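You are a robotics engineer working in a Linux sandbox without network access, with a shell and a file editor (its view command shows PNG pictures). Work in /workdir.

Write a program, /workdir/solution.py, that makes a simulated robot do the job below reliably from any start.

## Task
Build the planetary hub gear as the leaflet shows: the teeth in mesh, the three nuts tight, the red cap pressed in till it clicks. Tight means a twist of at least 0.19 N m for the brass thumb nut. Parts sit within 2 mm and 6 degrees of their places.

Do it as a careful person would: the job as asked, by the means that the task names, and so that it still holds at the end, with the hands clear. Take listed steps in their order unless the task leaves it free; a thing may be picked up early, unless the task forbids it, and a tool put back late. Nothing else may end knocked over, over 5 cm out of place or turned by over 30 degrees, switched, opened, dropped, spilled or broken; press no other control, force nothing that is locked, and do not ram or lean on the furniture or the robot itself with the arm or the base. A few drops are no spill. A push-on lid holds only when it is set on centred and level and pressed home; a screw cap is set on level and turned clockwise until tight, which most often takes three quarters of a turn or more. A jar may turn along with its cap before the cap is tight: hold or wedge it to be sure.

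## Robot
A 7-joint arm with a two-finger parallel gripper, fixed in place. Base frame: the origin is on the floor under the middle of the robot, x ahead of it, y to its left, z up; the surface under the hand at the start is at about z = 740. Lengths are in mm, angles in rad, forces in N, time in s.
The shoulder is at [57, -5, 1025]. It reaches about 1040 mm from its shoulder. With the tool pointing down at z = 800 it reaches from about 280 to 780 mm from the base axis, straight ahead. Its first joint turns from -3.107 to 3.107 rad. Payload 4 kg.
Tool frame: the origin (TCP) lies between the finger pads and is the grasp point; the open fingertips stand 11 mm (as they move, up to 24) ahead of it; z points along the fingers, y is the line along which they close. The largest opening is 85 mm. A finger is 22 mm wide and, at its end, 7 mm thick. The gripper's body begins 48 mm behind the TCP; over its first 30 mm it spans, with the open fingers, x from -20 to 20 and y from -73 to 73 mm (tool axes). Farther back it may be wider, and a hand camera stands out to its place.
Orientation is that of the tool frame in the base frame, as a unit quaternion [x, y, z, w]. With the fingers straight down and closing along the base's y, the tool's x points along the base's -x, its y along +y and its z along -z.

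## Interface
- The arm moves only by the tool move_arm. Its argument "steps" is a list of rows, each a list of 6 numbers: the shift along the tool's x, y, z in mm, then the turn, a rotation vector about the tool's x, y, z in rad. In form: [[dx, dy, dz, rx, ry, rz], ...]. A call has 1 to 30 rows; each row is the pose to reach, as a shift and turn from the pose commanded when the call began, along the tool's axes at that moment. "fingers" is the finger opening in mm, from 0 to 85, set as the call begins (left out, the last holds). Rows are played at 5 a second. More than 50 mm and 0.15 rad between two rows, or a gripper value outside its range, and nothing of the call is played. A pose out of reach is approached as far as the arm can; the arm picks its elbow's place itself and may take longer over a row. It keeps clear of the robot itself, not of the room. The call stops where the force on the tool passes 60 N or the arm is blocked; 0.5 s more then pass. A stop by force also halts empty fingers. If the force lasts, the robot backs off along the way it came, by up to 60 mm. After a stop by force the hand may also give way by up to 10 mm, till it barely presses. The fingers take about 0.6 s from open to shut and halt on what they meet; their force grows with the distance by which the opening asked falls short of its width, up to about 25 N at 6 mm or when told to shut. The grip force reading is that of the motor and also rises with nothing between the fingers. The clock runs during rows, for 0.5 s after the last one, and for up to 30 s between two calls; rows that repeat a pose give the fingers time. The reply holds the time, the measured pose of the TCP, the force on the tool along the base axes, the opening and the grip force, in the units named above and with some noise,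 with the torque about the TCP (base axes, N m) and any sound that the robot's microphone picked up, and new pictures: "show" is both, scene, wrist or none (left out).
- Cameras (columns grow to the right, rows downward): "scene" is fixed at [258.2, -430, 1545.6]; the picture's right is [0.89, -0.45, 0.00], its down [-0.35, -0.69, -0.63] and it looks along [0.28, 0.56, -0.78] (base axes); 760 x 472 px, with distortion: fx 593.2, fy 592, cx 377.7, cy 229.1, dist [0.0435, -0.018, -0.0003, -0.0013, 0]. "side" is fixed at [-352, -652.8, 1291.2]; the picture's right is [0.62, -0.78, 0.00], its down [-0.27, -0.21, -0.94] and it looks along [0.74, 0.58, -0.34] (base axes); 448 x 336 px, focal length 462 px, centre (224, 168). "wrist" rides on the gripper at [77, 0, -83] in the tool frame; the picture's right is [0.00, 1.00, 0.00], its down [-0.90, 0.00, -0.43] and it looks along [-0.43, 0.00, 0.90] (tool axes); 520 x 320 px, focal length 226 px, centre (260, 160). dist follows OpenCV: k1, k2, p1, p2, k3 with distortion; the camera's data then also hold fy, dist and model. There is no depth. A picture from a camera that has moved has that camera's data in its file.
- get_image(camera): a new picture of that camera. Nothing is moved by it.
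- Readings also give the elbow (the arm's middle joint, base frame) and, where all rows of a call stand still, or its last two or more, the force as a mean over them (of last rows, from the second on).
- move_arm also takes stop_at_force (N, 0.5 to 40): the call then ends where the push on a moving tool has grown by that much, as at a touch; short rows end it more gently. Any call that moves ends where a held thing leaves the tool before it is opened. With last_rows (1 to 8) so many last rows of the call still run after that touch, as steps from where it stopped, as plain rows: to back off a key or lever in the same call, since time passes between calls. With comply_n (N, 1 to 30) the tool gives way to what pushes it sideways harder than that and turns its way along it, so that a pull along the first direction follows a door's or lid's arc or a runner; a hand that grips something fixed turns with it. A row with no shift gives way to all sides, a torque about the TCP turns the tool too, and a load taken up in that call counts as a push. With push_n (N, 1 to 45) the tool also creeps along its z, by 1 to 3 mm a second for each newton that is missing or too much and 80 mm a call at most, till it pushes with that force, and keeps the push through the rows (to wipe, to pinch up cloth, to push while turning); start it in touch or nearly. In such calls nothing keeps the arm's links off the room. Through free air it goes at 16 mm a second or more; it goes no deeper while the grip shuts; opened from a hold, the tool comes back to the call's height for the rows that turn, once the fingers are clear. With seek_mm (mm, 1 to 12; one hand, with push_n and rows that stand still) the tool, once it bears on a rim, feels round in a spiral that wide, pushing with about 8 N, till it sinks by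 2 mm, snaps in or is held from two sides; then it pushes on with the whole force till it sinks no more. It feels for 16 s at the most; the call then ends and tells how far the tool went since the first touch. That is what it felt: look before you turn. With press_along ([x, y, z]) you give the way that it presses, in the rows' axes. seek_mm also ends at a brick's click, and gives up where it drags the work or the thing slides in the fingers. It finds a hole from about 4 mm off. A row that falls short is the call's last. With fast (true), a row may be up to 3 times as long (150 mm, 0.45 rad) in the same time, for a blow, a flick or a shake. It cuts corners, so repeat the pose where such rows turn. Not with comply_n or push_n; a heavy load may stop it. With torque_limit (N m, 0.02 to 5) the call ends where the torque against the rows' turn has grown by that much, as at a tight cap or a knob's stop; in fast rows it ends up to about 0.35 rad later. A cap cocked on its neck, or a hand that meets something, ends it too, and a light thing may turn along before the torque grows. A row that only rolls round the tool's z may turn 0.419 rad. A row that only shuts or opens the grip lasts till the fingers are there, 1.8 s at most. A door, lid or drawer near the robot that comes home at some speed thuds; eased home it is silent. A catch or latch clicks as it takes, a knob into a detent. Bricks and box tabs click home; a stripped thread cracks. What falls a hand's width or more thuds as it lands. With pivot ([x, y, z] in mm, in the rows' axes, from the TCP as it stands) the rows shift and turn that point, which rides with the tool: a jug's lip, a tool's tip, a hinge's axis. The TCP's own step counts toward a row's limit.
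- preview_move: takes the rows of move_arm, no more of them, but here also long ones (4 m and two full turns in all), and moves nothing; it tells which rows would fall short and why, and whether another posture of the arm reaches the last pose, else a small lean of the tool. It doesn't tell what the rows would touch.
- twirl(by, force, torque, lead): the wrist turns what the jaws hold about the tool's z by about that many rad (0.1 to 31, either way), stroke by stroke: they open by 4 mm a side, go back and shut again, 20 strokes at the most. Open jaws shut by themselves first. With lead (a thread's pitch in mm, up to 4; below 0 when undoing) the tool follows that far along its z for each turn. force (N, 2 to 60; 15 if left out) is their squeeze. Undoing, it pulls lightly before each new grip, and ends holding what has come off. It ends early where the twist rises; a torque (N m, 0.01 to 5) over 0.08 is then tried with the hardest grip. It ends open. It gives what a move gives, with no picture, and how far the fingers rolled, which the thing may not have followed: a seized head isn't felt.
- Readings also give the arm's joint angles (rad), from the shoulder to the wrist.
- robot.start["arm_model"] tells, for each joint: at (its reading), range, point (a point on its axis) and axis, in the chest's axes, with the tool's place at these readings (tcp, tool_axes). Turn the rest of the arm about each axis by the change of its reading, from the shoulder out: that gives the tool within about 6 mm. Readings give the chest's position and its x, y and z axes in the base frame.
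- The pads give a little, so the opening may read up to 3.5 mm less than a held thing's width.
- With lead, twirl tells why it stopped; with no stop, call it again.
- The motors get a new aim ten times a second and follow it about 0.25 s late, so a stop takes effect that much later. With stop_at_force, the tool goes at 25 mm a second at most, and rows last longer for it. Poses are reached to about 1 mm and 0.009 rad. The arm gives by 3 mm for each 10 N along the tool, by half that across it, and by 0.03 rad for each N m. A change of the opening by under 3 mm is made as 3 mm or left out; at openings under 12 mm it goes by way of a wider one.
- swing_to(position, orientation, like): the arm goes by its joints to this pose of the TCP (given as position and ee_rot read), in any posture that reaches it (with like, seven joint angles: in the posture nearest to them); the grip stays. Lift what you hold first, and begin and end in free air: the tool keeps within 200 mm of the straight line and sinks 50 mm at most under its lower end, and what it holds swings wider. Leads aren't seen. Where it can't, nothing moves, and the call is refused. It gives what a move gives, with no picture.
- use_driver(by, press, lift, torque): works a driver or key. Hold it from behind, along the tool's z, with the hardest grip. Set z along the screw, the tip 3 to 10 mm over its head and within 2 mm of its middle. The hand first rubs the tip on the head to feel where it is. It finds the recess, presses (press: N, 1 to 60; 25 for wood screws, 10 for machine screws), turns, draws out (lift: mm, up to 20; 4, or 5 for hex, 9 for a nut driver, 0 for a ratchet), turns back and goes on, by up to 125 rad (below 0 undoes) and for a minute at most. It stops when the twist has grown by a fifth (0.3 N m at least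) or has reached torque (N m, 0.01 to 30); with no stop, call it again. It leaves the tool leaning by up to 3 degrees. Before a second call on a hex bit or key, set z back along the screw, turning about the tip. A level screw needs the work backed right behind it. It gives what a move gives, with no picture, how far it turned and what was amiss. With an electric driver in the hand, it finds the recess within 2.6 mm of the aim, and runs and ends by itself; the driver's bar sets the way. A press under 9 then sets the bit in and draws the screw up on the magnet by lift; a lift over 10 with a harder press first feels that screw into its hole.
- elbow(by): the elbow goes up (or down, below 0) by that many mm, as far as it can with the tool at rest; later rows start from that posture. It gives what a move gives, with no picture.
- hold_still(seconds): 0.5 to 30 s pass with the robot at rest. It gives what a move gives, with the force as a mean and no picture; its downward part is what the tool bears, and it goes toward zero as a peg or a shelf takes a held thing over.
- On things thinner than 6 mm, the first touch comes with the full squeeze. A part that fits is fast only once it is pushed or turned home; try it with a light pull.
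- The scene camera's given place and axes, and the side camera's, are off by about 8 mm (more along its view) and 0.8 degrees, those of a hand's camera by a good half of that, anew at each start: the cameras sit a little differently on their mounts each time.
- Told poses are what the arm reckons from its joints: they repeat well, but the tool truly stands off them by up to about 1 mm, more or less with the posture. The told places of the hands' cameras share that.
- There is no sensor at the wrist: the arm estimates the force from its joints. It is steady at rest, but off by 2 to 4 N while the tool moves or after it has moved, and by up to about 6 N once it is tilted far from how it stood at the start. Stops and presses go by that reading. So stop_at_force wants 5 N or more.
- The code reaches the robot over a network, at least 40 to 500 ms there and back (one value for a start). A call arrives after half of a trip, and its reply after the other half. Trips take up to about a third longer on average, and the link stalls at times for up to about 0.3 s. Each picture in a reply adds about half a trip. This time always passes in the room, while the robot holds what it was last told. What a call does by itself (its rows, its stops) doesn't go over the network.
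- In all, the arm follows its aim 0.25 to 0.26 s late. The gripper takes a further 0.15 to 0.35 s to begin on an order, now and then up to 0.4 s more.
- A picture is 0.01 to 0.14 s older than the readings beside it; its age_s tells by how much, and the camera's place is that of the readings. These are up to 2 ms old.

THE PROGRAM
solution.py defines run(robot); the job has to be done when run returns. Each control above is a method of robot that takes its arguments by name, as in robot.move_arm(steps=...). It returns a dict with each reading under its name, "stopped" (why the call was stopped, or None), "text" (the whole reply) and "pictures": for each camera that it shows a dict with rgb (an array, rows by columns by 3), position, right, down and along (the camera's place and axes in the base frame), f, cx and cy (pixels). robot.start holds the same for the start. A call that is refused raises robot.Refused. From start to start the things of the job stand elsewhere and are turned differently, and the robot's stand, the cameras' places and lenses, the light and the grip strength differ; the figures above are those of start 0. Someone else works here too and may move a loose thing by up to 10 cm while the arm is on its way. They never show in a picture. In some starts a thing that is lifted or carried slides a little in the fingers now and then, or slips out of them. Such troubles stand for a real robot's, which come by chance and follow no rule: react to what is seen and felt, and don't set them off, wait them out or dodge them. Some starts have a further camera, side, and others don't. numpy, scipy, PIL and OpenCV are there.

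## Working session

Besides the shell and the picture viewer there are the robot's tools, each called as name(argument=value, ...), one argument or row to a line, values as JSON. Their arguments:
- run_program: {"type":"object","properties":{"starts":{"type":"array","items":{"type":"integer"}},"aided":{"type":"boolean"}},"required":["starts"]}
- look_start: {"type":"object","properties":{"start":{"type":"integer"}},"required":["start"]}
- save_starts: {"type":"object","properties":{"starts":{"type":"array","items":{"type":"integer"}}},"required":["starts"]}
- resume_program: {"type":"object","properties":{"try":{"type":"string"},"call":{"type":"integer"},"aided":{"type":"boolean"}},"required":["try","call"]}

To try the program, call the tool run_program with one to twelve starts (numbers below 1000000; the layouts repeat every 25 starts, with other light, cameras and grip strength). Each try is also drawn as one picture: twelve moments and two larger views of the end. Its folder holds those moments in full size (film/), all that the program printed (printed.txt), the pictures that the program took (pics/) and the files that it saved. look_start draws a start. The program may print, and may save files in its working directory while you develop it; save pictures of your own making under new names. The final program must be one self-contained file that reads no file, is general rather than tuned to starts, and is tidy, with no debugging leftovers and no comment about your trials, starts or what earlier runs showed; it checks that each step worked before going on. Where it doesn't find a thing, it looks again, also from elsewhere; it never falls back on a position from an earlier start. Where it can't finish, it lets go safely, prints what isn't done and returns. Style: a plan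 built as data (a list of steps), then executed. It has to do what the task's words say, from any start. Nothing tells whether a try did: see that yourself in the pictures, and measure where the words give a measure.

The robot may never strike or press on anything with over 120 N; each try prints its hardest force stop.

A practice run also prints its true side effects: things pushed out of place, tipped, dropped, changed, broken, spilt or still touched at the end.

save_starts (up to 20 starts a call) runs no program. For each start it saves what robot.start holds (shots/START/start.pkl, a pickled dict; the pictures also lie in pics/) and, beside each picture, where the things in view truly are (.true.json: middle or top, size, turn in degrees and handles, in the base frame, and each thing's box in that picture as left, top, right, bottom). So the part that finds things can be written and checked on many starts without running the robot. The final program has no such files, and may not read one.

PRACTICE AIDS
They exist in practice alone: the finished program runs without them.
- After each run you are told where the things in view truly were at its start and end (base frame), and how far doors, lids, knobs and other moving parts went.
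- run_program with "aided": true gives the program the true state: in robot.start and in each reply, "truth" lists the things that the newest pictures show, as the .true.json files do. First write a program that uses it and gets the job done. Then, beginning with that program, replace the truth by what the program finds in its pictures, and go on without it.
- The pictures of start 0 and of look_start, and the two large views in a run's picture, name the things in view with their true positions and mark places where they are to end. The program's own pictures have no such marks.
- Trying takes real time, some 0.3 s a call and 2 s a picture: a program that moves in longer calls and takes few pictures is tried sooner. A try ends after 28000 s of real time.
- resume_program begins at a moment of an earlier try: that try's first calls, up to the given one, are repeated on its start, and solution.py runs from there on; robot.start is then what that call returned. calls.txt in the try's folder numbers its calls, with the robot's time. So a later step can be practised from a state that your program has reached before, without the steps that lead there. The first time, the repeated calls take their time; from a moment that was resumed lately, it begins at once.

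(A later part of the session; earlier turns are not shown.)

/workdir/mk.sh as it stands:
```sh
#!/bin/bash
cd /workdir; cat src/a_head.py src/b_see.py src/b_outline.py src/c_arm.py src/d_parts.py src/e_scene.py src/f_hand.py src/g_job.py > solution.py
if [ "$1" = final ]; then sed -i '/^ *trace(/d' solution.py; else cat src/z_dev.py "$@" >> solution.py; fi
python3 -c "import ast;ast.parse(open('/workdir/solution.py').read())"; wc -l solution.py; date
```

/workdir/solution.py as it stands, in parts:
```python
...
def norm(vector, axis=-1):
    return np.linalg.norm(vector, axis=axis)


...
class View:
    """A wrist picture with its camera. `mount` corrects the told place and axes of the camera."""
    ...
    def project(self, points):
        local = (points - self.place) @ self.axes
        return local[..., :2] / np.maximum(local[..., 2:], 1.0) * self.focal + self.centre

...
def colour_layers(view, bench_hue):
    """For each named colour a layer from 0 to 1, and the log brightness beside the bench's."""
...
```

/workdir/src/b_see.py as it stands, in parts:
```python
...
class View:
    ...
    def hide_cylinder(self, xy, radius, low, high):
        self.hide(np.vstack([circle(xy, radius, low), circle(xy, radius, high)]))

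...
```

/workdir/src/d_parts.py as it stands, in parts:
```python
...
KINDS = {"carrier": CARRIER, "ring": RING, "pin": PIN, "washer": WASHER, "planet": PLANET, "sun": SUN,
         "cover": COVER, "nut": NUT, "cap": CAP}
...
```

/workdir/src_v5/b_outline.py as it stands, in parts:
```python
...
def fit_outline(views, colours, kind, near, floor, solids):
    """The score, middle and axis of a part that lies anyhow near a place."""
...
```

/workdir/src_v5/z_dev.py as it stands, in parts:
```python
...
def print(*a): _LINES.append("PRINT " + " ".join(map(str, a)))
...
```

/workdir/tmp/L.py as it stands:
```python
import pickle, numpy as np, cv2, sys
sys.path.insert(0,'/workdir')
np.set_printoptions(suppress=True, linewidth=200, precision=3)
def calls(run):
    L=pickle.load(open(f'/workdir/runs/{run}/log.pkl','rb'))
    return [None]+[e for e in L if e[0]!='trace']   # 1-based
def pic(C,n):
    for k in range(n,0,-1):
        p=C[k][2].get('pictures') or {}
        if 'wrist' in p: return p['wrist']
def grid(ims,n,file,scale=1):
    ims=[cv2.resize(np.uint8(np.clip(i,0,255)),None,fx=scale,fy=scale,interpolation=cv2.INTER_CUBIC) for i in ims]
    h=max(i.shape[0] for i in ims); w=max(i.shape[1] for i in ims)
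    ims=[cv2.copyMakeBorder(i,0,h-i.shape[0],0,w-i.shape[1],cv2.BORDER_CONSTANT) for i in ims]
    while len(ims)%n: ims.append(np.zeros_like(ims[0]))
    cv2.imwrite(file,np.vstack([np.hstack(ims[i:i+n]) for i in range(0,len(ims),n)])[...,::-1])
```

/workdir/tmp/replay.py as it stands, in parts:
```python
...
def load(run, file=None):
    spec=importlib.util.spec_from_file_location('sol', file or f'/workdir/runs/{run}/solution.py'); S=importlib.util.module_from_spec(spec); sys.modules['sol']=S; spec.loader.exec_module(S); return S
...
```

```bash
cd /workdir && diff <(grep -A16 -E "def (work_yaw|fit_cap)" src_v4/g_job.py) <(grep -A16 -E "def (work_yaw|fit_cap)" src/g_job.py); grep -n "^CAP\|^NUT \|^COVER " src_v4/d_parts.py src_v5/d_parts.py src/d_parts.py; cat tmp/dev_short.py; for r in 020_start27 020_start37 020_start40 021_start51 023_start76 023_start81; do grep "grip cap" runs/$r/trace.txt | tail -1; done; diff runs/020_start27/solution.py runs/021_start51/solution.py | grep -n -i "tighten\|nut" | head -20
```

```text
8a9
>         steady = 5.0 if self.held and self.held.thing.needs_pinch() else 0.0
13c14,15
<             return min(room, 6) + 2 * min(room, 1.5) - abs(yaw - heading) - 99 * (not pose.in_reach(reach))
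---
>             cost = abs(yaw - heading) + steady * abs(yaw - self.arm.pose.yaw) + 99 * (not pose.in_reach(reach))
>             return min(room, 6) + 2 * min(room, 1.5) - cost
16,17d17
<         return max(heading + turns[abs(turns) < 2.5], key=rating)
< 
20,27c20,28
<         arm, top = self.arm, CAP.seat + CAP.height
<         self.pick("cap")
<         yaw = self.work_yaw(self.seat("cap"), CAP.seat, 3.5)
<         self.look_at_build(self.seat("cap"), yaw)
<         arm.sounds = []
<         self.lower_in(self.seat("cap"), yaw, 62, CAP.seat, 3.0)
<         cap = self.let_go(CAP.seat, 3.5)
<         self.touch(self.seat("cap"), yaw, top, above=6)
---
>         arm, top, cap = self.arm, CAP.seat + CAP.height, self.left_near("cap", 0)
>         if not cap or not self.seen_in_place("cap", 0):
>             self.pick("cap")
>             yaw = self.work_yaw(self.seat("cap"), CAP.seat, 3.5)
>             self.look_at_build(self.seat("cap"), yaw)
>             arm.sounds = []
>             self.lower_in(self.seat("cap"), yaw, 62, CAP.seat, 3.0)
>             cap = self.let_go(CAP.seat, 3.5)
>         self.touch(self.seat("cap"), arm.pose.yaw, top, above=6)
35d35
<         raise Trouble("the cap does not click home")
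src_v4/d_parts.py:62:COVER = Kind([(47, 0, 5), (17.5, 5, 18)], 10, "blue", 35, 7, 42.5, [Rim(47.2, 5, "blue", 1)])
src_v4/d_parts.py:63:NUT = Kind([(7, 0, 12), (12.3, 12, 22)], 2.8, "yellow", 24.3, 14, 48.0, [Rim(3.1, 22, "grey", -1), Rim(12, 22, "warm", 1)])
src_v4/d_parts.py:64:CAP = Kind([(10.5, 0, 6), (15, 6, 14.5), (12.5, 14.5, 18)], 0, "red", 29.7, 9, 54.5, [Rim(14.3, 14, "red", 1)])
src_v5/d_parts.py:67:COVER = Kind([(47, 0, 5), (17.5, 5, 18)], 10, "blue", 35, 7, 42.5, [Rim(47.2, 5, "blue", 1)])
src_v5/d_parts.py:68:NUT = Kind([(7, 0, 12), (12.3, 12, 22)], 2.8, "yellow", 24.3, 14, 48.0, [Rim(3.1, 22, "grey", -1), Rim(12, 22, "warm", 1)])
src_v5/d_parts.py:69:CAP = Kind([(10.5, 0, 6), (15, 6, 14.5), (12.5, 14.5, 18)], 0, "red", 29.7, 9, 54.5, [Rim(14.3, 14, "red", 1)])
src/d_parts.py:67:COVER = Kind([(47, 0, 5), (17.5, 5, 18)], 10, "blue", 35, 7, 42.5, [Rim(47.2, 5, "blue", 1)])
src/d_parts.py:68:NUT = Kind([(7, 0, 12), (12.3, 12, 22)], 2.8, "yellow", 24.3, 14, 48.0, [Rim(3.1, 22, "grey", -1), Rim(12, 22, "warm", 1)])
src/d_parts.py:69:CAP = Kind([(10.5, 0, 6), (15, 6, 14.5), (12.5, 14.5, 18)], 0, "red", 29.7, 9, 54.5, [Rim(14.3, 14, "red", 1)])

PLAN[:] = [s for s in PLAN if not s.text.startswith("tighten")]
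class _Enough(Exception): pass
def _limit(spy, k, kw):
    if _T[0] > 1900 and not _STOPPING: _STOPPING.append(1); raise _Enough("time")
_STOPPING = []
_HOOKS.append(_limit)
[316] grip cap [ 0.17  0.53 23.3 ] 30.1 36.2 [1.6, -0.1, 0.9] 0.26 0.0 0.0
[586] grip cap [ 1.07  0.47 19.86] 29.6 30.9 [1.2, -0.9, 2.0] -0.67 -0.52 1.05
[301] grip cap [-0.02  0.27 23.5 ] 30.1 31.3 [0.3, 0.7, 1.1] 0.0 0.0 0.0
[621] grip cap [ 0.35 -0.04 24.3 ] 29.7 44.0 [0.0, 0.3, 1.5] 0.0 0.0 0.0
[493] grip cap [-0.53  0.43 23.2 ] 29.6 28.0 [2.3, 0.2, -0.5] 0.0 0.0 0.0
[776] grip cap [-0.17  0.04 23.4 ] 29.2 38.9 [0.4, 0.1, 1.7] 0.0 0.0 0.0
269:<         return name not in ("carrier", "nut", "cap") and any(self.in_place(thing, index) for thing in near[:1])
272:>         thing = name not in ("carrier", "nut", "cap") and self.left_near(name, index)
334:< PLAN[:] = [s for s in PLAN if s.part not in ("nut",)] + [_steps["start nut 1 on its stud"]]
342:> PLAN[:] = [s for s in PLAN if not s.text.startswith("tighten")]
344:> _SEED, _MAXDROPS, _TOSS = 21, 5, 0.15; _RATE.update(ring=0.2, pin=0.25, washer=0.15, planet=0.3, sun=0.5, cover=0.3, nut=0.35, cap=0.6)
```

```bash
cd /workdir && awk '/STEP mesh planet 1/{f=1} f' runs/023_start86/trace.txt | grep -v "^PRINT\|stock\|strays" | head -70 | cut -c1-200
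```

```text
[233] STEP mesh planet 1 with the ring t 397.6 cpu 8.6
[241] measure planet [ 496.42 -212.55    0.04] [0.3 1.1] 1.0 0.93
[244] grip planet [ 0.09 -0.1  27.8 ] 19.1 42.5 [0.4, -1.7, 1.7] 0.0 0.0 0.0
[248] carrier [ 0.019  0.422 -0.002] 0.85
[248] ringphase 4.11 0.83
[251] lowered planet 2.7 [-0.2   0.14] [1.3, -2.4, 0.5]
[252] seek [573.7 227.6 799.1] [0.2, -2.8, 9.3] , 1.0]]
[254] lowered planet 2.53 [-0.5   0.84] [2.7, -2.1, 1.0]
[257] lowered planet 2.53 [-0.4   0.94] [1.9, -2.8, -0.1]
[260] lowered planet 2.52 [-0.4   0.74] [1.2, -1.7, 1.0]
[263] lowered planet 2.52 [-0.4   1.04] [3.4, -3.7, 0.8]
[263] TROUBLE the planet does not go home
[268] put down planet [410. 270.] 2.8 0.0 0.0 True
[270] STEP mesh planet 1 with the ring t 478.9 cpu 8.9
[272] measure planet [409.25 269.9   -0.11] [-0.7 -0.1] 1.0 0.93
[275] grip planet [-0.35 -0.49 27.9 ] 19.1 43.1 [1.8, -0.5, 1.3] 0.0 0.0 0.0
[279] carrier [-0.033 -0.13   0.001] 0.62
[279] ringphase -2.86 0.86
[282] INJECTED planet False [574.7, 226.6, 839.1] 0.0
[282] TROUBLE a move ended early (stopped in row 1: the held thing left the tool)
[284] STEP mesh planet 1 with the ring t 498.2 cpu 9.1
[286] carrier [-0.01   0.031  0.002] 0.72
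[286] seat planet 0 [2.31 1.74] 0.27 0.2
[288] carrier [-0.094  0.056 -0.002] 0.78
[288] seat planet 0 [3.95 0.42] 0.38 0.19
[290] carrier [-0.25   0.006  0.002] 0.74
[290] seat planet 0 [-1.27  2.52] 0.27 0.07
[296] CHANGED planet 0.87 [561.2 229.5  34.5] [-0.28  0.2   0.94] ([561.0, 230.0, 34.0], 27, -146.0)
[299] grip planet [-10.78   0.14  30.06] 18.8 43.3 [1.9, -2.4, 2.8] 2.34 0.6 0.94
[300] STOPPED stopped in row 4: the held thing left the tool; the commanded pose is now the measured one [567.7, 227.6, 822.3]
[300] TROUBLE the planet slipped in the fingers
[302] STEP mesh planet 1 with the ring t 526.9 cpu 11.1
[304] carrier [ 0.403 -0.06  -0.   ] 0.78
[304] seat planet 0 [-0.41  2.5 ] 0.19 0.22
[306] carrier [ 0.263  0.257 -0.001] 0.76
[306] seat planet 0 [0.83 0.57] 0.35 0.21
[308] carrier [-0.134 -0.017 -0.001] 0.75
[308] seat planet 0 [-3.7   2.89] 0.54 0.25
[314] CHANGED planet 0.87 [568.4 237.5  31.5] [-0.45  0.45 -0.77] ([568.0, 229.0, 36.0], 36, -97.0)
[317] grip planet [ 4.56  3.41 23.07] 37.3 42.9 [-1.1, -4.8, 5.8] 2.34 0.0 0.92
[318] TROUBLE the fingers missed the planet
[319] STEP mesh planet 1 with the ring t 559.9 cpu 13.1
[321] carrier [-0.037 -0.063  0.002] 0.79
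[321] seat planet 0 [0.07 1.24] 0.12 0.34
[323] carrier [ 0.142  0.11  -0.003] 0.76
[323] seat planet 0 [ 1.37 -2.15] 0.23 0.08
[325] carrier [-0.142 -0.085  0.003] 0.79
[325] seat planet 0 [ 0.72 -3.46] 0.15 0.06
[331] CHANGED planet 0.89 [568.  232.7  36.5] [-0.57  0.    0.82] ([565.0, 232.0, 35.0], 28, -101.0)
[333] TROUBLE the fingers met something on the way to the planet
[334] STEP mesh planet 1 with the ring t 584.5 cpu 15.4
[336] carrier [-0.503  0.174  0.006] 0.66
[336] seat planet 0 [-0.86 -3.99] 0.31 0.22
[338] carrier [ 0.233 -0.285 -0.003] 0.71
[338] seat planet 0 [-2.51  2.35] 0.35 0.18
[340] carrier [-0.24   0.088  0.012] 0.58
[340] seat planet 0 [-1.78  3.5 ] 0.35 0.09
[346] CHANGED planet 0.88 [567.8 232.7  38. ] [-0.5  -0.04  0.87] ([565.0, 232.0, 35.0], 28, -101.0)
[349] grip planet [-2.19 -2.96 20.48] 32.7 41.9 [0.3, -3.4, 7.8] -0.34 0.0 -0.52
[350] TROUBLE the fingers missed the planet
[351] STEP mesh planet 1 with the ring t 608.4 cpu 17.7
[353] carrier [ 0.181  0.022 -0.008] 0.71
[353] seat planet 0 [-1.44  3.  ] 0.38 0.13
[355] carrier [-0.096 -0.174 -0.006] 0.72
[355] seat planet 0 [0.61 0.06] 0.35 0.17
[357] carrier [0.172 0.244 0.013] 0.52
[357] seat planet 0 [2.06 2.69] 0.35 0.09
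[384] CHANGED planet 0.85 [565.2 238.3  31.5] [-0.19 -0.38  0.91] ([566.0, 234.0, 33.0], 22, -112.0)
[387] grip planet [-12.54  -0.06  28.59] 20.1 42.5 [3.1, 1.6, 3.0] 1.3 0.9 0.54
[391] INJECTED planet False [450.2, 260.6, 826.5] 0.0
```

```bash
cd /workdir && grep -h "lowered planet" runs/01[5-9]*/trace.txt runs/02*/trace.txt | awk '{print $4}' | python3 -c "
import sys,numpy as np
a=np.array([float(x) for x in sys.stdin]); print(len(a)); h,e=np.histogram(a,[-9,-2,-1,-.5,0,.5,1,1.5,2,2.5,3,4,6,10,14,18,25,40]); print(list(zip(e,h)))"; awk '/STEP mesh planet 2/{f=1} f' runs/023_start93/trace.txt | grep -v "^PRINT\|stock\|strays" | head -40 | cut -c1-200
```

```text
148
[(np.float64(-9.0), np.int64(0)), (np.float64(-2.0), np.int64(3)), (np.float64(-1.0), np.int64(7)), (np.float64(-0.5), np.int64(91)), (np.float64(0.0), np.int64(9)), (np.float64(0.5), np.int64(0)), (np.float64(1.0), np.int64(1)), (np.float64(1.5), np.int64(4)), (np.float64(2.0), np.int64(1)), (np.float64(2.5), np.int64(10)), (np.float64(3.0), np.int64(0)), (np.float64(4.0), np.int64(0)), (np.float64(6.0), np.int64(11)), (np.float64(10.0), np.int64(5)), (np.float64(14.0), np.int64(0)), (np.float64(18.0), np.int64(1)), (np.float64(25.0), np.int64(1))]
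[261] STEP mesh planet 2 with the ring t 426.3 cpu 12.9
[269] measure planet [604.12 169.03  -0.1 ] [-0.7  0.4] 1.0 0.9
[272] grip planet [-0.28 -0.04 27.8 ] 19.2 31.4 [0.0, -0.9, 2.0] 0.0 0.0 0.0
[275] carrier [ 0.39  -0.001 -0.   ] 0.97
[275] ringphase -2.89 0.9
[278] lowered planet 2.91 [-0.14  0.26] [-1.6, -2.1, 8.0]
[279] seek [630.9 275.2 798.9] [1.7, -5.8, 8.7] , 1.0]]
[281] lowered planet 2.74 [-0.94  0.46] [0.7, 0.1, 1.9]
[284] lowered planet 2.69 [-0.04 -0.34] [0.0, -3.2, 8.5]
[287] lowered planet 2.59 [-0.34  0.36] [1.6, -0.7, 7.3]
[290] lowered planet 2.58 [ 0.26 -0.74] [1.0, -2.7, 7.5]
[290] TROUBLE the planet does not go home
[296] put down planet [410. 250.] 4.9 0.0 0.0 True
[298] STEP mesh planet 2 with the ring t 499.2 cpu 13.3
[300] measure planet [409.64 251.46  -0.17] [-0.4  1.5] 1.0 0.92
[303] grip planet [-0.04  0.33 28.5 ] 19.2 31.8 [0.3, -0.9, 3.4] 0.0 0.0 0.0
[307] carrier [ 0.037 -0.178 -0.002] 0.92
[307] ringphase -1.83 0.88
[310] lowered planet -1.31 [-0.14 -0.15] [0.1, -0.7, 1.8]
[314] carrier [-0.148  0.092  0.001] 0.84
[314] seat planet 1 [-0.18 -0.22] 0.88 0.87
[314] STEP mesh planet 3 with the ring t 525.0 cpu 13.6
[322] measure planet [695.66 183.82   0.2 ] [-1.2 -2.2] 0.46 0.24
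[324] measure planet [696.48 187.92   0.06] [-0.4  1.9] 0.35 0.21
[330] CHANGED planet 0.34 [699.9 262.7  32.5] [ 0.65 -0.4  -0.64] ([676.0, 313.0, 29.0], 0, 76.0)
[336] LOCATE planet 0.4 [697. 186.] [695.5 180.8  17. ] [-0.15 -0.48 -0.87] ([693.0, 178.0, 15.0], 135, -81.0)
[359] measure planet [697.14 186.9    0.04] [0.9 1.7] 0.54 0.11
[361] measure planet [696.77 188.49   0.06] [0.5 3.2] 0.46 0.08
[367] CHANGED planet 0.38 [697.9 259.6  28. ] [ 0.64  0.   -0.77] ([676.0, 313.0, 29.0], 0, 76.0)
[373] LOCATE planet 0.39 [696. 185.] [695.  180.2  16. ] [-0.15 -0.48 -0.87] ([693.0, 178.0, 15.0], 135, -81.0)
[379] CHANGED planet 0.35 [699.  263.4  31.5] [ 0.63 -0.33 -0.71] ([676.0, 313.0, 29.0], 0, 76.0)
[385] LOCATE planet 0.41 [695. 185.] [695.7 180.9  17. ] [-0.06 -0.5  -0.87] ([693.0, 178.0, 15.0], 135, -81.0)
[391] LOCATE planet 0.68 [900. 525.] [973.2 526.1  21.5] [ 0.39 -0.88 -0.26] ([676.0, 313.0, 29.0], 0, 76.0)
[397] LOCATE planet 0.7 [973. 526.] [992.4 573.7  22. ] [ 0.47 -0.84 -0.26] ([676.0, 313.0, 29.0], 0, 76.0)
[403] LOCATE planet 0.46 [1000.   35.] [926.6  40.6  21. ] [-0.13 -0.99  0.09] ([693.0, 178.0, 15.0], 135, -81.0)
[410] LOCATE planet 0.34 [390. 110.] [385.6 137.   23. ] [-0.06 -0.16  0.98] ([632.0, 275.0, 29.0], 0, 96.0)
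[416] CHANGED planet 0.35 [699.1 261.9  30.5] [ 0.65 -0.4  -0.64] ([676.0, 313.0, 29.0], 0, 76.0)
[422] LOCATE planet 0.4 [664. 281.] [685.9 261.3  35. ] [-0.54  0.77 -0.34] ([676.0, 313.0, 29.0], 0, 76.0)
[428] LOCATE planet 0.39 [534.  79.] [542.4  86.1  30. ] [-0.06  0.82 -0.57] ([693.0, 178.0, 15.0], 135, -81.0)
[434] LOCATE planet 0.39 [525. 217.] [532.6 212.9  28. ] [ 0.13 -0.99  0.  ] ([632.0, 275.0, 29.0], 0, 96.0)
```

```bash
cd /workdir && PYTHONPATH=$PYTHONPATH:tmp python3 tmp/kv.py 023_start93:336 023_start93:397; grep -n "def colour_layers" -A32 src/b_see.py; cat tmp/loc.py; cat src/z_dev.py | sed -n 1,63p | grep -n "_keep" -A10 | head -30
```

```text
176:def colour_layers(view, bench_hue):
177-    """For each named colour a layer from 0 to 1, and the log brightness beside the bench's."""
178-    logs = np.log(cv2.GaussianBlur(view.rgb, (0, 0), 0.6) + 4)
179-    red, blue = np.moveaxis(logs[..., [0, 2]] - logs[..., [1]] - bench_hue, 2, 0)
180-    plain = (np.hypot(red, blue) < 0.07) & (view.open > 0)
181-    light = logs[..., 1] - np.median(logs[..., 1][plain] if plain.sum() > 500 else logs[..., 1])
182-
183-    def over(value, low, high):
184-        return np.clip((value - low) / (high - low), 0, 1)
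185-
186-    warmth, white = red - blue, over(view.rgb.min(2), 225, 245)
187-    glare = np.maximum(white, over(light, 0.25, 0.38))
188-    layers = {
189-        "bench": over(np.hypot(red, blue), 0.12, 0.07) * over(light, -0.85, -0.6) * (1 - white),
190-        "red": over(red, 0.5, 0.65) * over(blue, -0.5, -0.35),
191-        "blue": over(warmth, -0.2, -0.35),
192-        "yellow": over(blue, -0.17, -0.27),
193-        "cream": over(warmth, 0.2, 0.27) * over(warmth, 0.55, 0.45) * over(light, -0.7, -0.5),
194-        "steel": np.maximum(over(warmth, 0.07, 0.13) * over(blue, -0.25, -0.17) * over(light, -0.9, -0.6), glare),
195-        "black": over(light, -0.45, -0.7) * over(np.hypot(red, blue), 0.4, 0.3),
196-    }
197-    ridges = cv2.morphologyEx(light, cv2.MORPH_TOPHAT, cv2.getStructuringElement(cv2.MORPH_ELLIPSE, (17, 17)))
198-    gaudy = np.max([layers[name] for name in ("red", "blue", "yellow")], 0)
199-    layers["gleam"] = over(ridges, 0.15, 0.4) * over(light, -0.5, -0.2) * (1 - gaudy)
200-    layers["light"], layers["shine"], layers["bronze"] = light, light - blue, np.maximum(layers["yellow"], glare)
201-    return {name: np.float32(layer) for name, layer in layers.items()}
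202-
203-
204-def changes(view, before, z):
205-    """Where a picture differs from an earlier one from nearly the same place, from 0 to 1."""
206-    pixels = np.dstack(np.meshgrid(*map(np.arange, view.open.shape[::-1])))
207-    same = before.project(np.dstack([view.on_plane(pixels, z), np.full(view.open.shape, z)]))
208-    now, then = (np.log(cv2.GaussianBlur(rgb, (0, 0), 0.8) + 10)
import glob,re,numpy as np
rows=[]
for f in sorted(glob.glob('runs/02[01]*/trace.txt')):
    prev=None
    for l in open(f):
        m=re.match(r'\[(\d+)\] (LOCATE|CHANGED) (\w+) ([\d.-]+) (.*)',l)
        if not m: continue
        nums=[float(x) for x in re.findall(r'-?\d+\.?\d*',m[5])]
        if m[2]=='LOCATE': nums=nums[2:]
        mid=np.array(nums[:3]); ax=np.array(nums[3:6]); tr=np.array(nums[6:9]) if len(nums)>8 else np.full(3,999)
        err=np.linalg.norm(mid-tr)
        key=(f[5:16],m[2],m[3],tuple((mid/6).round()))
        if key in [r[0] for r in rows[-6:]] and float(m[4])<1.3 and sum(key==r[0] for r in rows)>=2: continue
        rows.append((key,int(m[1]),float(m[4]),mid,err))
for kind in ('LOCATE','CHANGED'):
  for name in ('pin','planet','washer','sun','nut','cap','cover','ring'):
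    R=[r for r in rows if r[0][1]==kind and r[0][2]==name]
    if not R: continue
    good=sorted(r[2] for r in R if r[4]<5); bad=sorted(((r[2],int(r[3][2]),r[0][0][:3]+r[0][0][-2:],r[1]) for r in R if r[4]>=5),reverse=True)
    print(kind,name,'good',len(good),good[:8],'\n    bad',len(bad),bad[:9])
14:def _keep(job, thing, views, solids, middle, before=()):
15-    t = _truth(job, thing.name, middle)
16-    _KEPT.append(dict(name=thing.name, near=thing.xy, solids=solids, floor=job.floor, hue=job.hue, truth=t, call=_N[0], mount=job.arm.mount,
17-                      carrier=job.carrier, views=_plain(views), before=_plain(before)))
18-    return t
19-def trace(*a):
20-    if a[0] == "JOB":
21-        job = a[1]; _JOB[:] = a[1:]
22-        if _RESUME:
23-            st = _pk.loads(_RESUME[0]); job.arm.mount = st.pop("mount"); del a[2][:len(a[2]) - st.pop("left")]
24-            st["things"] = [Thing(**t) for t in st["things"]]; st["failed_grips"] = [Pose(**p) for p in st["failed_grips"]]
```

View /workdir/tmp/a.png

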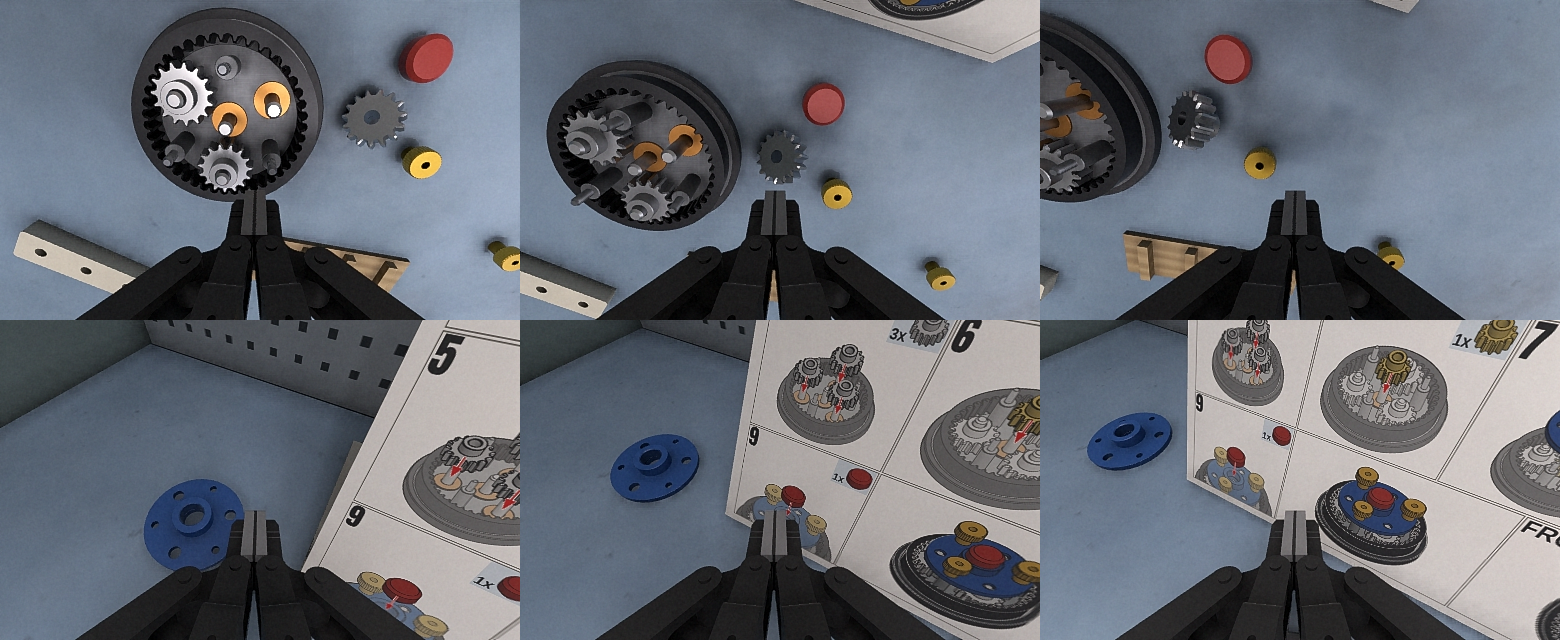

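```bash
cd /workdir && sed -n 1,13p src/z_dev.py; sed -n 1,60p src/b_see.py; cat tmp/meas.py | head -20; ls runs/*/kept.pkl | wc -l
```

```text
# ---- development harness
import pickle as _pk, traceback as _tb, copy as _cp, time as _tm
_LOG, _LINES, _run, _N, _JOB, _STATES, _RESUME, _T, _KEPT, _HOOKS = [], [], run, [0], [], {}, [], [0.0], [], []
_NAMES = {"pin": "planet pin", "washer": "bronze thrust washer", "planet": "planet gear", "sun": "sun gear", "nut": "brass thumb nut",
          "cap": "cap", "cover": "blue carrier cover", "ring": "black ring gear", "carrier": "planet carrier"}
np.set_printoptions(suppress=True, linewidth=200)
def _truth(job, name, xy):
    t = [x for x in job.arm.reply.get("truth", []) if x["name"].endswith(_NAMES[name])]
    t = min(t, key=lambda x: norm(np.array(x["centre"][:2]) - xy[:2])) if t else None
    return t and ((np.array(t["centre"]) - [0, 0, 740]).tolist(), t.get("tilt"), t.get("yaw"))
def _plain(views): return [dict(rgb=np.uint8(v.rgb), open=v.open, place=v.place, axes=v.axes, focal=v.focal, centre=v.centre) for v in views]
# ---------------------------------------------------------------- seeing

class View:
    """A wrist picture with its camera. `mount` corrects the told place and axes of the camera."""

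    def __init__(self, picture, mount):
        self.focal = picture["f"]
        self.centre = np.array([picture["cx"], picture["cy"]]) - 0.5
        rgb = picture["rgb"]
        if picture.get("dist") is not None:
            lens = np.array([[self.focal, 0, self.centre[0]], [0, self.focal, self.centre[1]], [0, 0, 1]])
            rgb = cv2.undistort(rgb, lens, np.array(picture["dist"], float))
        self.rgb = rgb.astype(np.float32)
        self.layers = {}
        self.open = np.ones(rgb.shape[:2], np.uint8)
        axes = np.array([picture["right"], picture["down"], picture["along"]]).T
        self.told_axes = Rotation.from_matrix(axes).as_matrix()
        self.told_place = np.array(picture["position"], float)
        self.remount(mount)

    def remount(self, mount):
        self.place = self.told_place + self.told_axes @ mount[:3]
        self.axes = self.told_axes @ Rotation.from_rotvec(mount[3:6]).as_matrix()

    def project(self, points):
        local = (points - self.place) @ self.axes
        return local[..., :2] / np.maximum(local[..., 2:], 1.0) * self.focal + self.centre

    def on_plane(self, pixels, z):
        flat = (pixels - self.centre) / self.focal
        rays = np.concatenate([flat, np.ones_like(flat[..., :1])], -1) @ self.axes.T
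        return self.place[:2] + rays[..., :2] * (z - self.place[2]) / np.minimum(rays[..., 2:], -0.05)

    def hide(self, points):
        """Marks the picture of a convex body as not to be used."""
        hull = cv2.convexHull(np.clip(self.project(points), -2000, 2000).astype(np.int32))
        cv2.fillConvexPoly(self.open, hull, 0)

    def hide_cylinder(self, xy, radius, low, high):
        self.hide(np.vstack([circle(xy, radius, low), circle(xy, radius, high)]))

    def read(self, layer, pixels):
        return map_coordinates(layer, [pixels[..., 1], pixels[..., 0]], order=1, output=float)

    def shows(self, pixels):
        return self.read(self.open, pixels) > 0.99

    def from_above(self, layers, z, xs, ys):
        """Resamples picture layers on a level grid; rows follow x and columns y."""
        grid = np.stack(np.meshgrid(xs, ys, [z], indexing="ij"), -1)[:, :, 0]
        pixels = self.project(grid).astype(np.float32)
        return [cv2.remap(np.float32(layer), pixels, None, cv2.INTER_LINEAR) for layer in layers]

    def layer(self, name):
        """A picture layer in which things of the named colour are bright."""
        if name not in self.layers:
            red, green, blue = np.moveaxis(self.rgb + 12, 2, 0)
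            ratios = {"grey": (red + green + blue) / 3, "warm": red / blue, "red": red / green, "blue": blue / red}
            self.layers[name] = 100 * np.log(ratios[name])
        return self.layers[name]
from L import *
import glob,re
import solution as S
from solution import *
from builtins import print
def view_at(C,n,mount):
    a=Arm.__new__(Arm); a.mount=mount; a.sounds=[]; a.note(C[n][2]); a.stay=lambda **k:None
    return Arm.look(a)
def calib(run):
    ls=[l for l in open(f'runs/{run}/trace.txt') if ' calib ' in l]
    if not ls: return None
    v=ls[-1][ls[-1].index('calib')+5:].replace('[',' ').replace(']',' ').split()
    return np.array(list(map(float,v[:6]))),next((x for x in map(float,v[8:][::-1]) if 736<x<744),739.8)
def measures(name,pat='runs/0[12][05-9]_*/trace.txt'):
    for f in sorted(glob.glob(pat)):
        run=f.split('/')[1]
        if run<'015': continue
        try: c=calib(run)
        except Exception: c=None
        if not c: continue
94
```

```bash
cd /workdir && ./mk.sh >/dev/null && cat > tmp/dull.py <<'EOF'
from L import *
import glob, time
from solution import *
from builtins import print
def mk(d):
    v=View.__new__(View); v.__dict__.update(d); v.rgb=np.float32(v.rgb); v.layers={}; return v
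cases=[]; seen=set()
for f in sorted(glob.glob('runs/0[12]*/kept.pkl')):
    try: K=pickle.load(open(f,'rb'))
    except Exception: continue
    for k in K:
        if k['name'] not in ('planet','pin') or k.get('before') or not k.get('truth') or 'carrier' not in k: continue
        t=np.array(k['truth'][0]); near=norm(t[:2]-k['near'])<55 and t[2]<24 and norm(t[:2]-k['carrier'][:2])>70
        key=(f,k['name'],near,tuple((t[:2]/8).round()) if near else tuple((k['near']/30).round()))
        if key in seen: continue
        seen.add(key); cases.append((f[5:16],k,near))
if __name__=='__main__':
    print(len(cases), sum(c[2] for c in cases))
    pos=[c for c in cases if c[2]]
    ims=[]
    for run,k,_ in pos:
        v=mk(k['views'][1]); t=np.array(k['truth'][0])+[0,0,740]; p=v.project(t); L=colour_layers(v,k['hue'])
        crop=lambda a: cv2.getRectSubPix(np.float32(a),(70,70),tuple(map(float,p)))
        g=lambda a: np.dstack([crop(a)*255]*3)
        ims.append(np.vstack([crop(v.rgb),g(L['gleam']),g(L['steel'])]))
    grid(ims,22,'tmp/a.png')
EOF
PYTHONPATH=$PYTHONPATH:tmp python3 tmp/dull.py
```

```text
51 23
```

View /workdir/tmp/a.png

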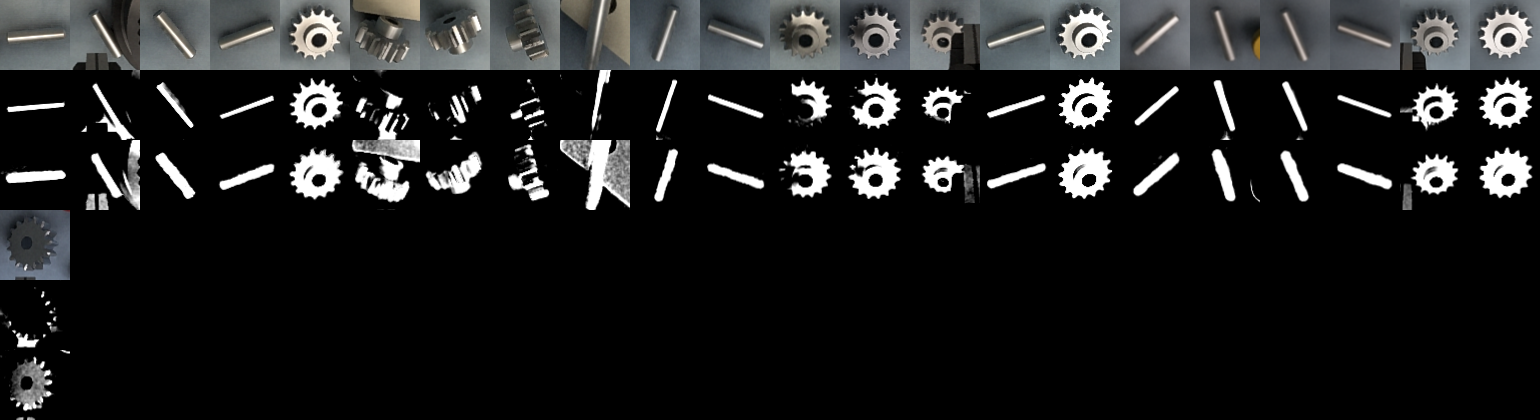

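```bash
cd /workdir && cat > tmp/dull2.py <<'EOF'
from dull import *
import sys
part=int(sys.argv[1])
for run,k,near in cases[part::2]:
    views=[mk(d) for d in k['views']]; kind=KINDS[k['name']]; t=np.array(k['truth'][0])+[0,0,740]
    Ls=[colour_layers(v,k['hue']) for v in views]
    s0,m0,a0=fit_outline(views,[l['gleam'] for l in Ls],kind,k['near'],k['floor'],k['solids'])
    for v in views:
        v.open=v.open.copy()
        for x,y,r,top in k['solids']:
            if top<1e4: v.hide_cylinder((x,y),r+3,k['floor'],top)
    s1,m1,a1=fit_outline(views,[l['steel'] for l in Ls],kind,k['near'],k['floor'],k['solids'])
    print(int(near),run,k['call'],k['name'],f"gleam {s0:.2f} e{norm(m0-t):.0f} t{np.degrees(np.arccos(a0[2])):.0f} | steel {s1:.2f} e{norm(m1-t):.0f} t{np.degrees(np.arccos(a1[2])):.0f} | true tilt {k['truth'][1]}", (m1-[0,0,740]).round() if norm(m1-t)>6 else '',flush=True)
EOF
export PYTHONPATH=$PYTHONPATH:tmp OMP_NUM_THREADS=1; python3 tmp/dull2.py 0 > tmp/o0.txt & python3 tmp/dull2.py 1 > tmp/o1.txt; wait; cat tmp/o0.txt tmp/o1.txt | sort -r
```

```text
1 023_start93 336 planet gleam 0.40 e4 t150 | steel 0.74 e1 t130 | true tilt 135 
1 023_start91 239 planet gleam 1.15 e1 t0 | steel 1.23 e1 t0 | true tilt 0 
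1 023_start90 324 planet gleam 1.00 e1 t0 | steel 1.09 e1 t0 | true tilt 0 
1 023_start88 183 pin gleam 1.05 e2 t90 | steel 1.34 e1 t90 | true tilt 90 
1 023_start88 168 pin gleam 1.14 e2 t90 | steel 1.37 e1 t90 | true tilt 90 
1 023_start88 153 pin gleam 1.14 e2 t90 | steel 1.37 e1 t90 | true tilt 90 
1 023_start88 106 pin gleam 1.13 e1 t85 | steel 1.37 e1 t95 | true tilt 90 
1 023_start82 338 planet gleam 1.14 e1 t0 | steel 1.21 e1 t0 | true tilt 0 
1 023_start82 129 pin gleam 1.08 e2 t95 | steel 1.29 e1 t90 | true tilt 90 
1 023_start81 264 planet gleam 0.88 e1 t0 | steel 1.00 e1 t0 | true tilt 0 
1 023_start79 259 planet gleam 1.10 e0 t0 | steel 1.19 e0 t0 | true tilt 0 
1 021_start60 408 planet gleam 1.00 e1 t0 | steel 1.11 e0 t0 | true tilt 0 
1 021_start57 143 pin gleam 1.06 e2 t90 | steel 1.28 e1 t90 | true tilt 90 
1 021_start57 128 pin gleam 1.09 e2 t90 | steel 1.25 e1 t90 | true tilt 90 
1 021_start57 101 pin gleam 0.95 e1 t90 | steel 0.49 e1 t95 | true tilt 90 
1 021_start55 579 planet gleam 0.68 e2 t90 | steel 0.94 e2 t90 | true tilt 90 
1 021_start55 558 planet gleam 0.80 e0 t85 | steel 1.11 e0 t85 | true tilt 90 
1 021_start55 542 planet gleam 0.86 e1 t95 | steel 0.63 e1 t100 | true tilt 90 
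1 021_start55 367 planet gleam 1.14 e1 t0 | steel 1.20 e1 t0 | true tilt 0 
1 021_start55 260 pin gleam 1.03 e2 t95 | steel 1.28 e2 t95 | true tilt 90 
1 021_start55 245 pin gleam 1.12 e3 t90 | steel 1.43 e1 t90 | true tilt 90 
1 021_start55 230 pin gleam 0.95 e3 t90 | steel 0.65 e3 t90 | true tilt 90 
1 021_start55 143 pin gleam 1.07 e2 t90 | steel 1.30 e2 t90 | true tilt 90 
0 023_start93 696 planet gleam 0.40 e218 t150 | steel 0.20 e269 t100 | true tilt 0 [497. 508.  20.]
0 023_start93 593 planet gleam 0.70 e395 t105 | steel 0.86 e374 t90 | true tilt 0 [1016.  468.   18.]
0 023_start93 446 planet gleam 0.37 e221 t150 | steel 0.21 e236 t100 | true tilt 0 [509. 477.  21.]
0 023_start93 440 planet gleam 0.34 e191 t145 | steel 0.20 e138 t100 | true tilt 0 [519. 353.  21.]
0 023_start93 434 planet gleam 0.39 e117 t90 | steel 0.15 e84 t100 | true tilt 0 [567. 238.  66.]
0 023_start93 428 planet gleam 0.39 e177 t125 | steel 0.17 e127 t100 | true tilt 135 [579. 122.  18.]
0 023_start93 422 planet gleam 0.40 e53 t110 | steel 0.24 e94 t75 | true tilt 0 [687. 220.  36.]
0 023_start93 410 planet gleam 0.34 e283 t10 | steel 0.19 e234 t95 | true tilt 0 [428. 161.  22.]
0 023_start93 403 planet gleam 0.46 e271 t85 | steel 0.80 e280 t80 | true tilt 135 [951.  70.  22.]
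0 023_start93 397 planet gleam 0.70 e410 t105 | steel 0.82 e354 t90 | true tilt 0 [997. 462.  20.]
0 023_start93 391 planet gleam 0.68 e366 t105 | steel 0.84 e261 t90 | true tilt 0 [873. 479.  71.]
0 023_start93 224 planet gleam 0.46 e107 t115 | steel 0.93 e91 t160 | true tilt 0 [695. 181.  11.]
0 023_start93 1184 planet gleam 0.45 e293 t100 | steel 0.81 e279 t80 | true tilt 135 [950.  70.  22.]
0 023_start93 1178 planet gleam 0.69 e392 t105 | steel 0.81 e350 t90 | true tilt 0 [993. 462.  21.]
0 023_start88 147 pin gleam 0.95 e1 t90 | steel 1.16 e2 t90 | true tilt 90 
0 023_start79 302 planet gleam 0.52 e41 t90 | steel 0.72 e139 t65 | true tilt 0 [455. 354.  21.]
0 021_start57 122 pin gleam 1.21 e2 t90 | steel 1.35 e1 t90 | true tilt 90 
0 021_start55 769 planet gleam 0.35 e108 t160 | steel 0.53 e183 t85 | true tilt 0 [456. 262.  18.]
0 021_start55 763 planet gleam 0.49 e105 t175 | steel 0.67 e107 t90 | true tilt 90 [445. 282.  17.]
0 021_start55 745 planet gleam 0.55 e16 t135 | steel 0.20 e72 t100 | true tilt 0 [695. 121.  19.]
0 021_start55 675 planet gleam 0.48 e100 t140 | steel 0.64 e106 t85 | true tilt 90 [445. 283.  18.]
0 021_start55 669 planet gleam 0.38 e289 t105 | steel 0.21 e264 t100 | true tilt 0 [ 516. -130.   23.]
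0 021_start55 663 planet gleam 0.45 e181 t130 | steel 0.25 e213 t100 | true tilt 0 [512. -77.  21.]
0 021_start55 536 planet gleam 0.64 e0 t95 | steel 0.54 e44 t80 | true tilt 90 [447. 284.  19.]
0 021_start55 494 planet gleam 0.60 e21 t125 | steel 0.14 e61 t135 | true tilt 0 [610. 177.  29.]
0 021_start55 488 planet gleam 0.63 e22 t115 | steel 0.13 e89 t105 | true tilt 0 [614.  45.  21.]
0 021_start55 218 pin gleam 0.52 e381 t50 | steel 0.24 e419 t60 | true tilt 0 [ 432. -268.   17.]
0 021_start55 176 pin gleam 0.53 e39 t90 | steel 0.44 e64 t90 | true tilt 0 [564. 183.   2.]
```

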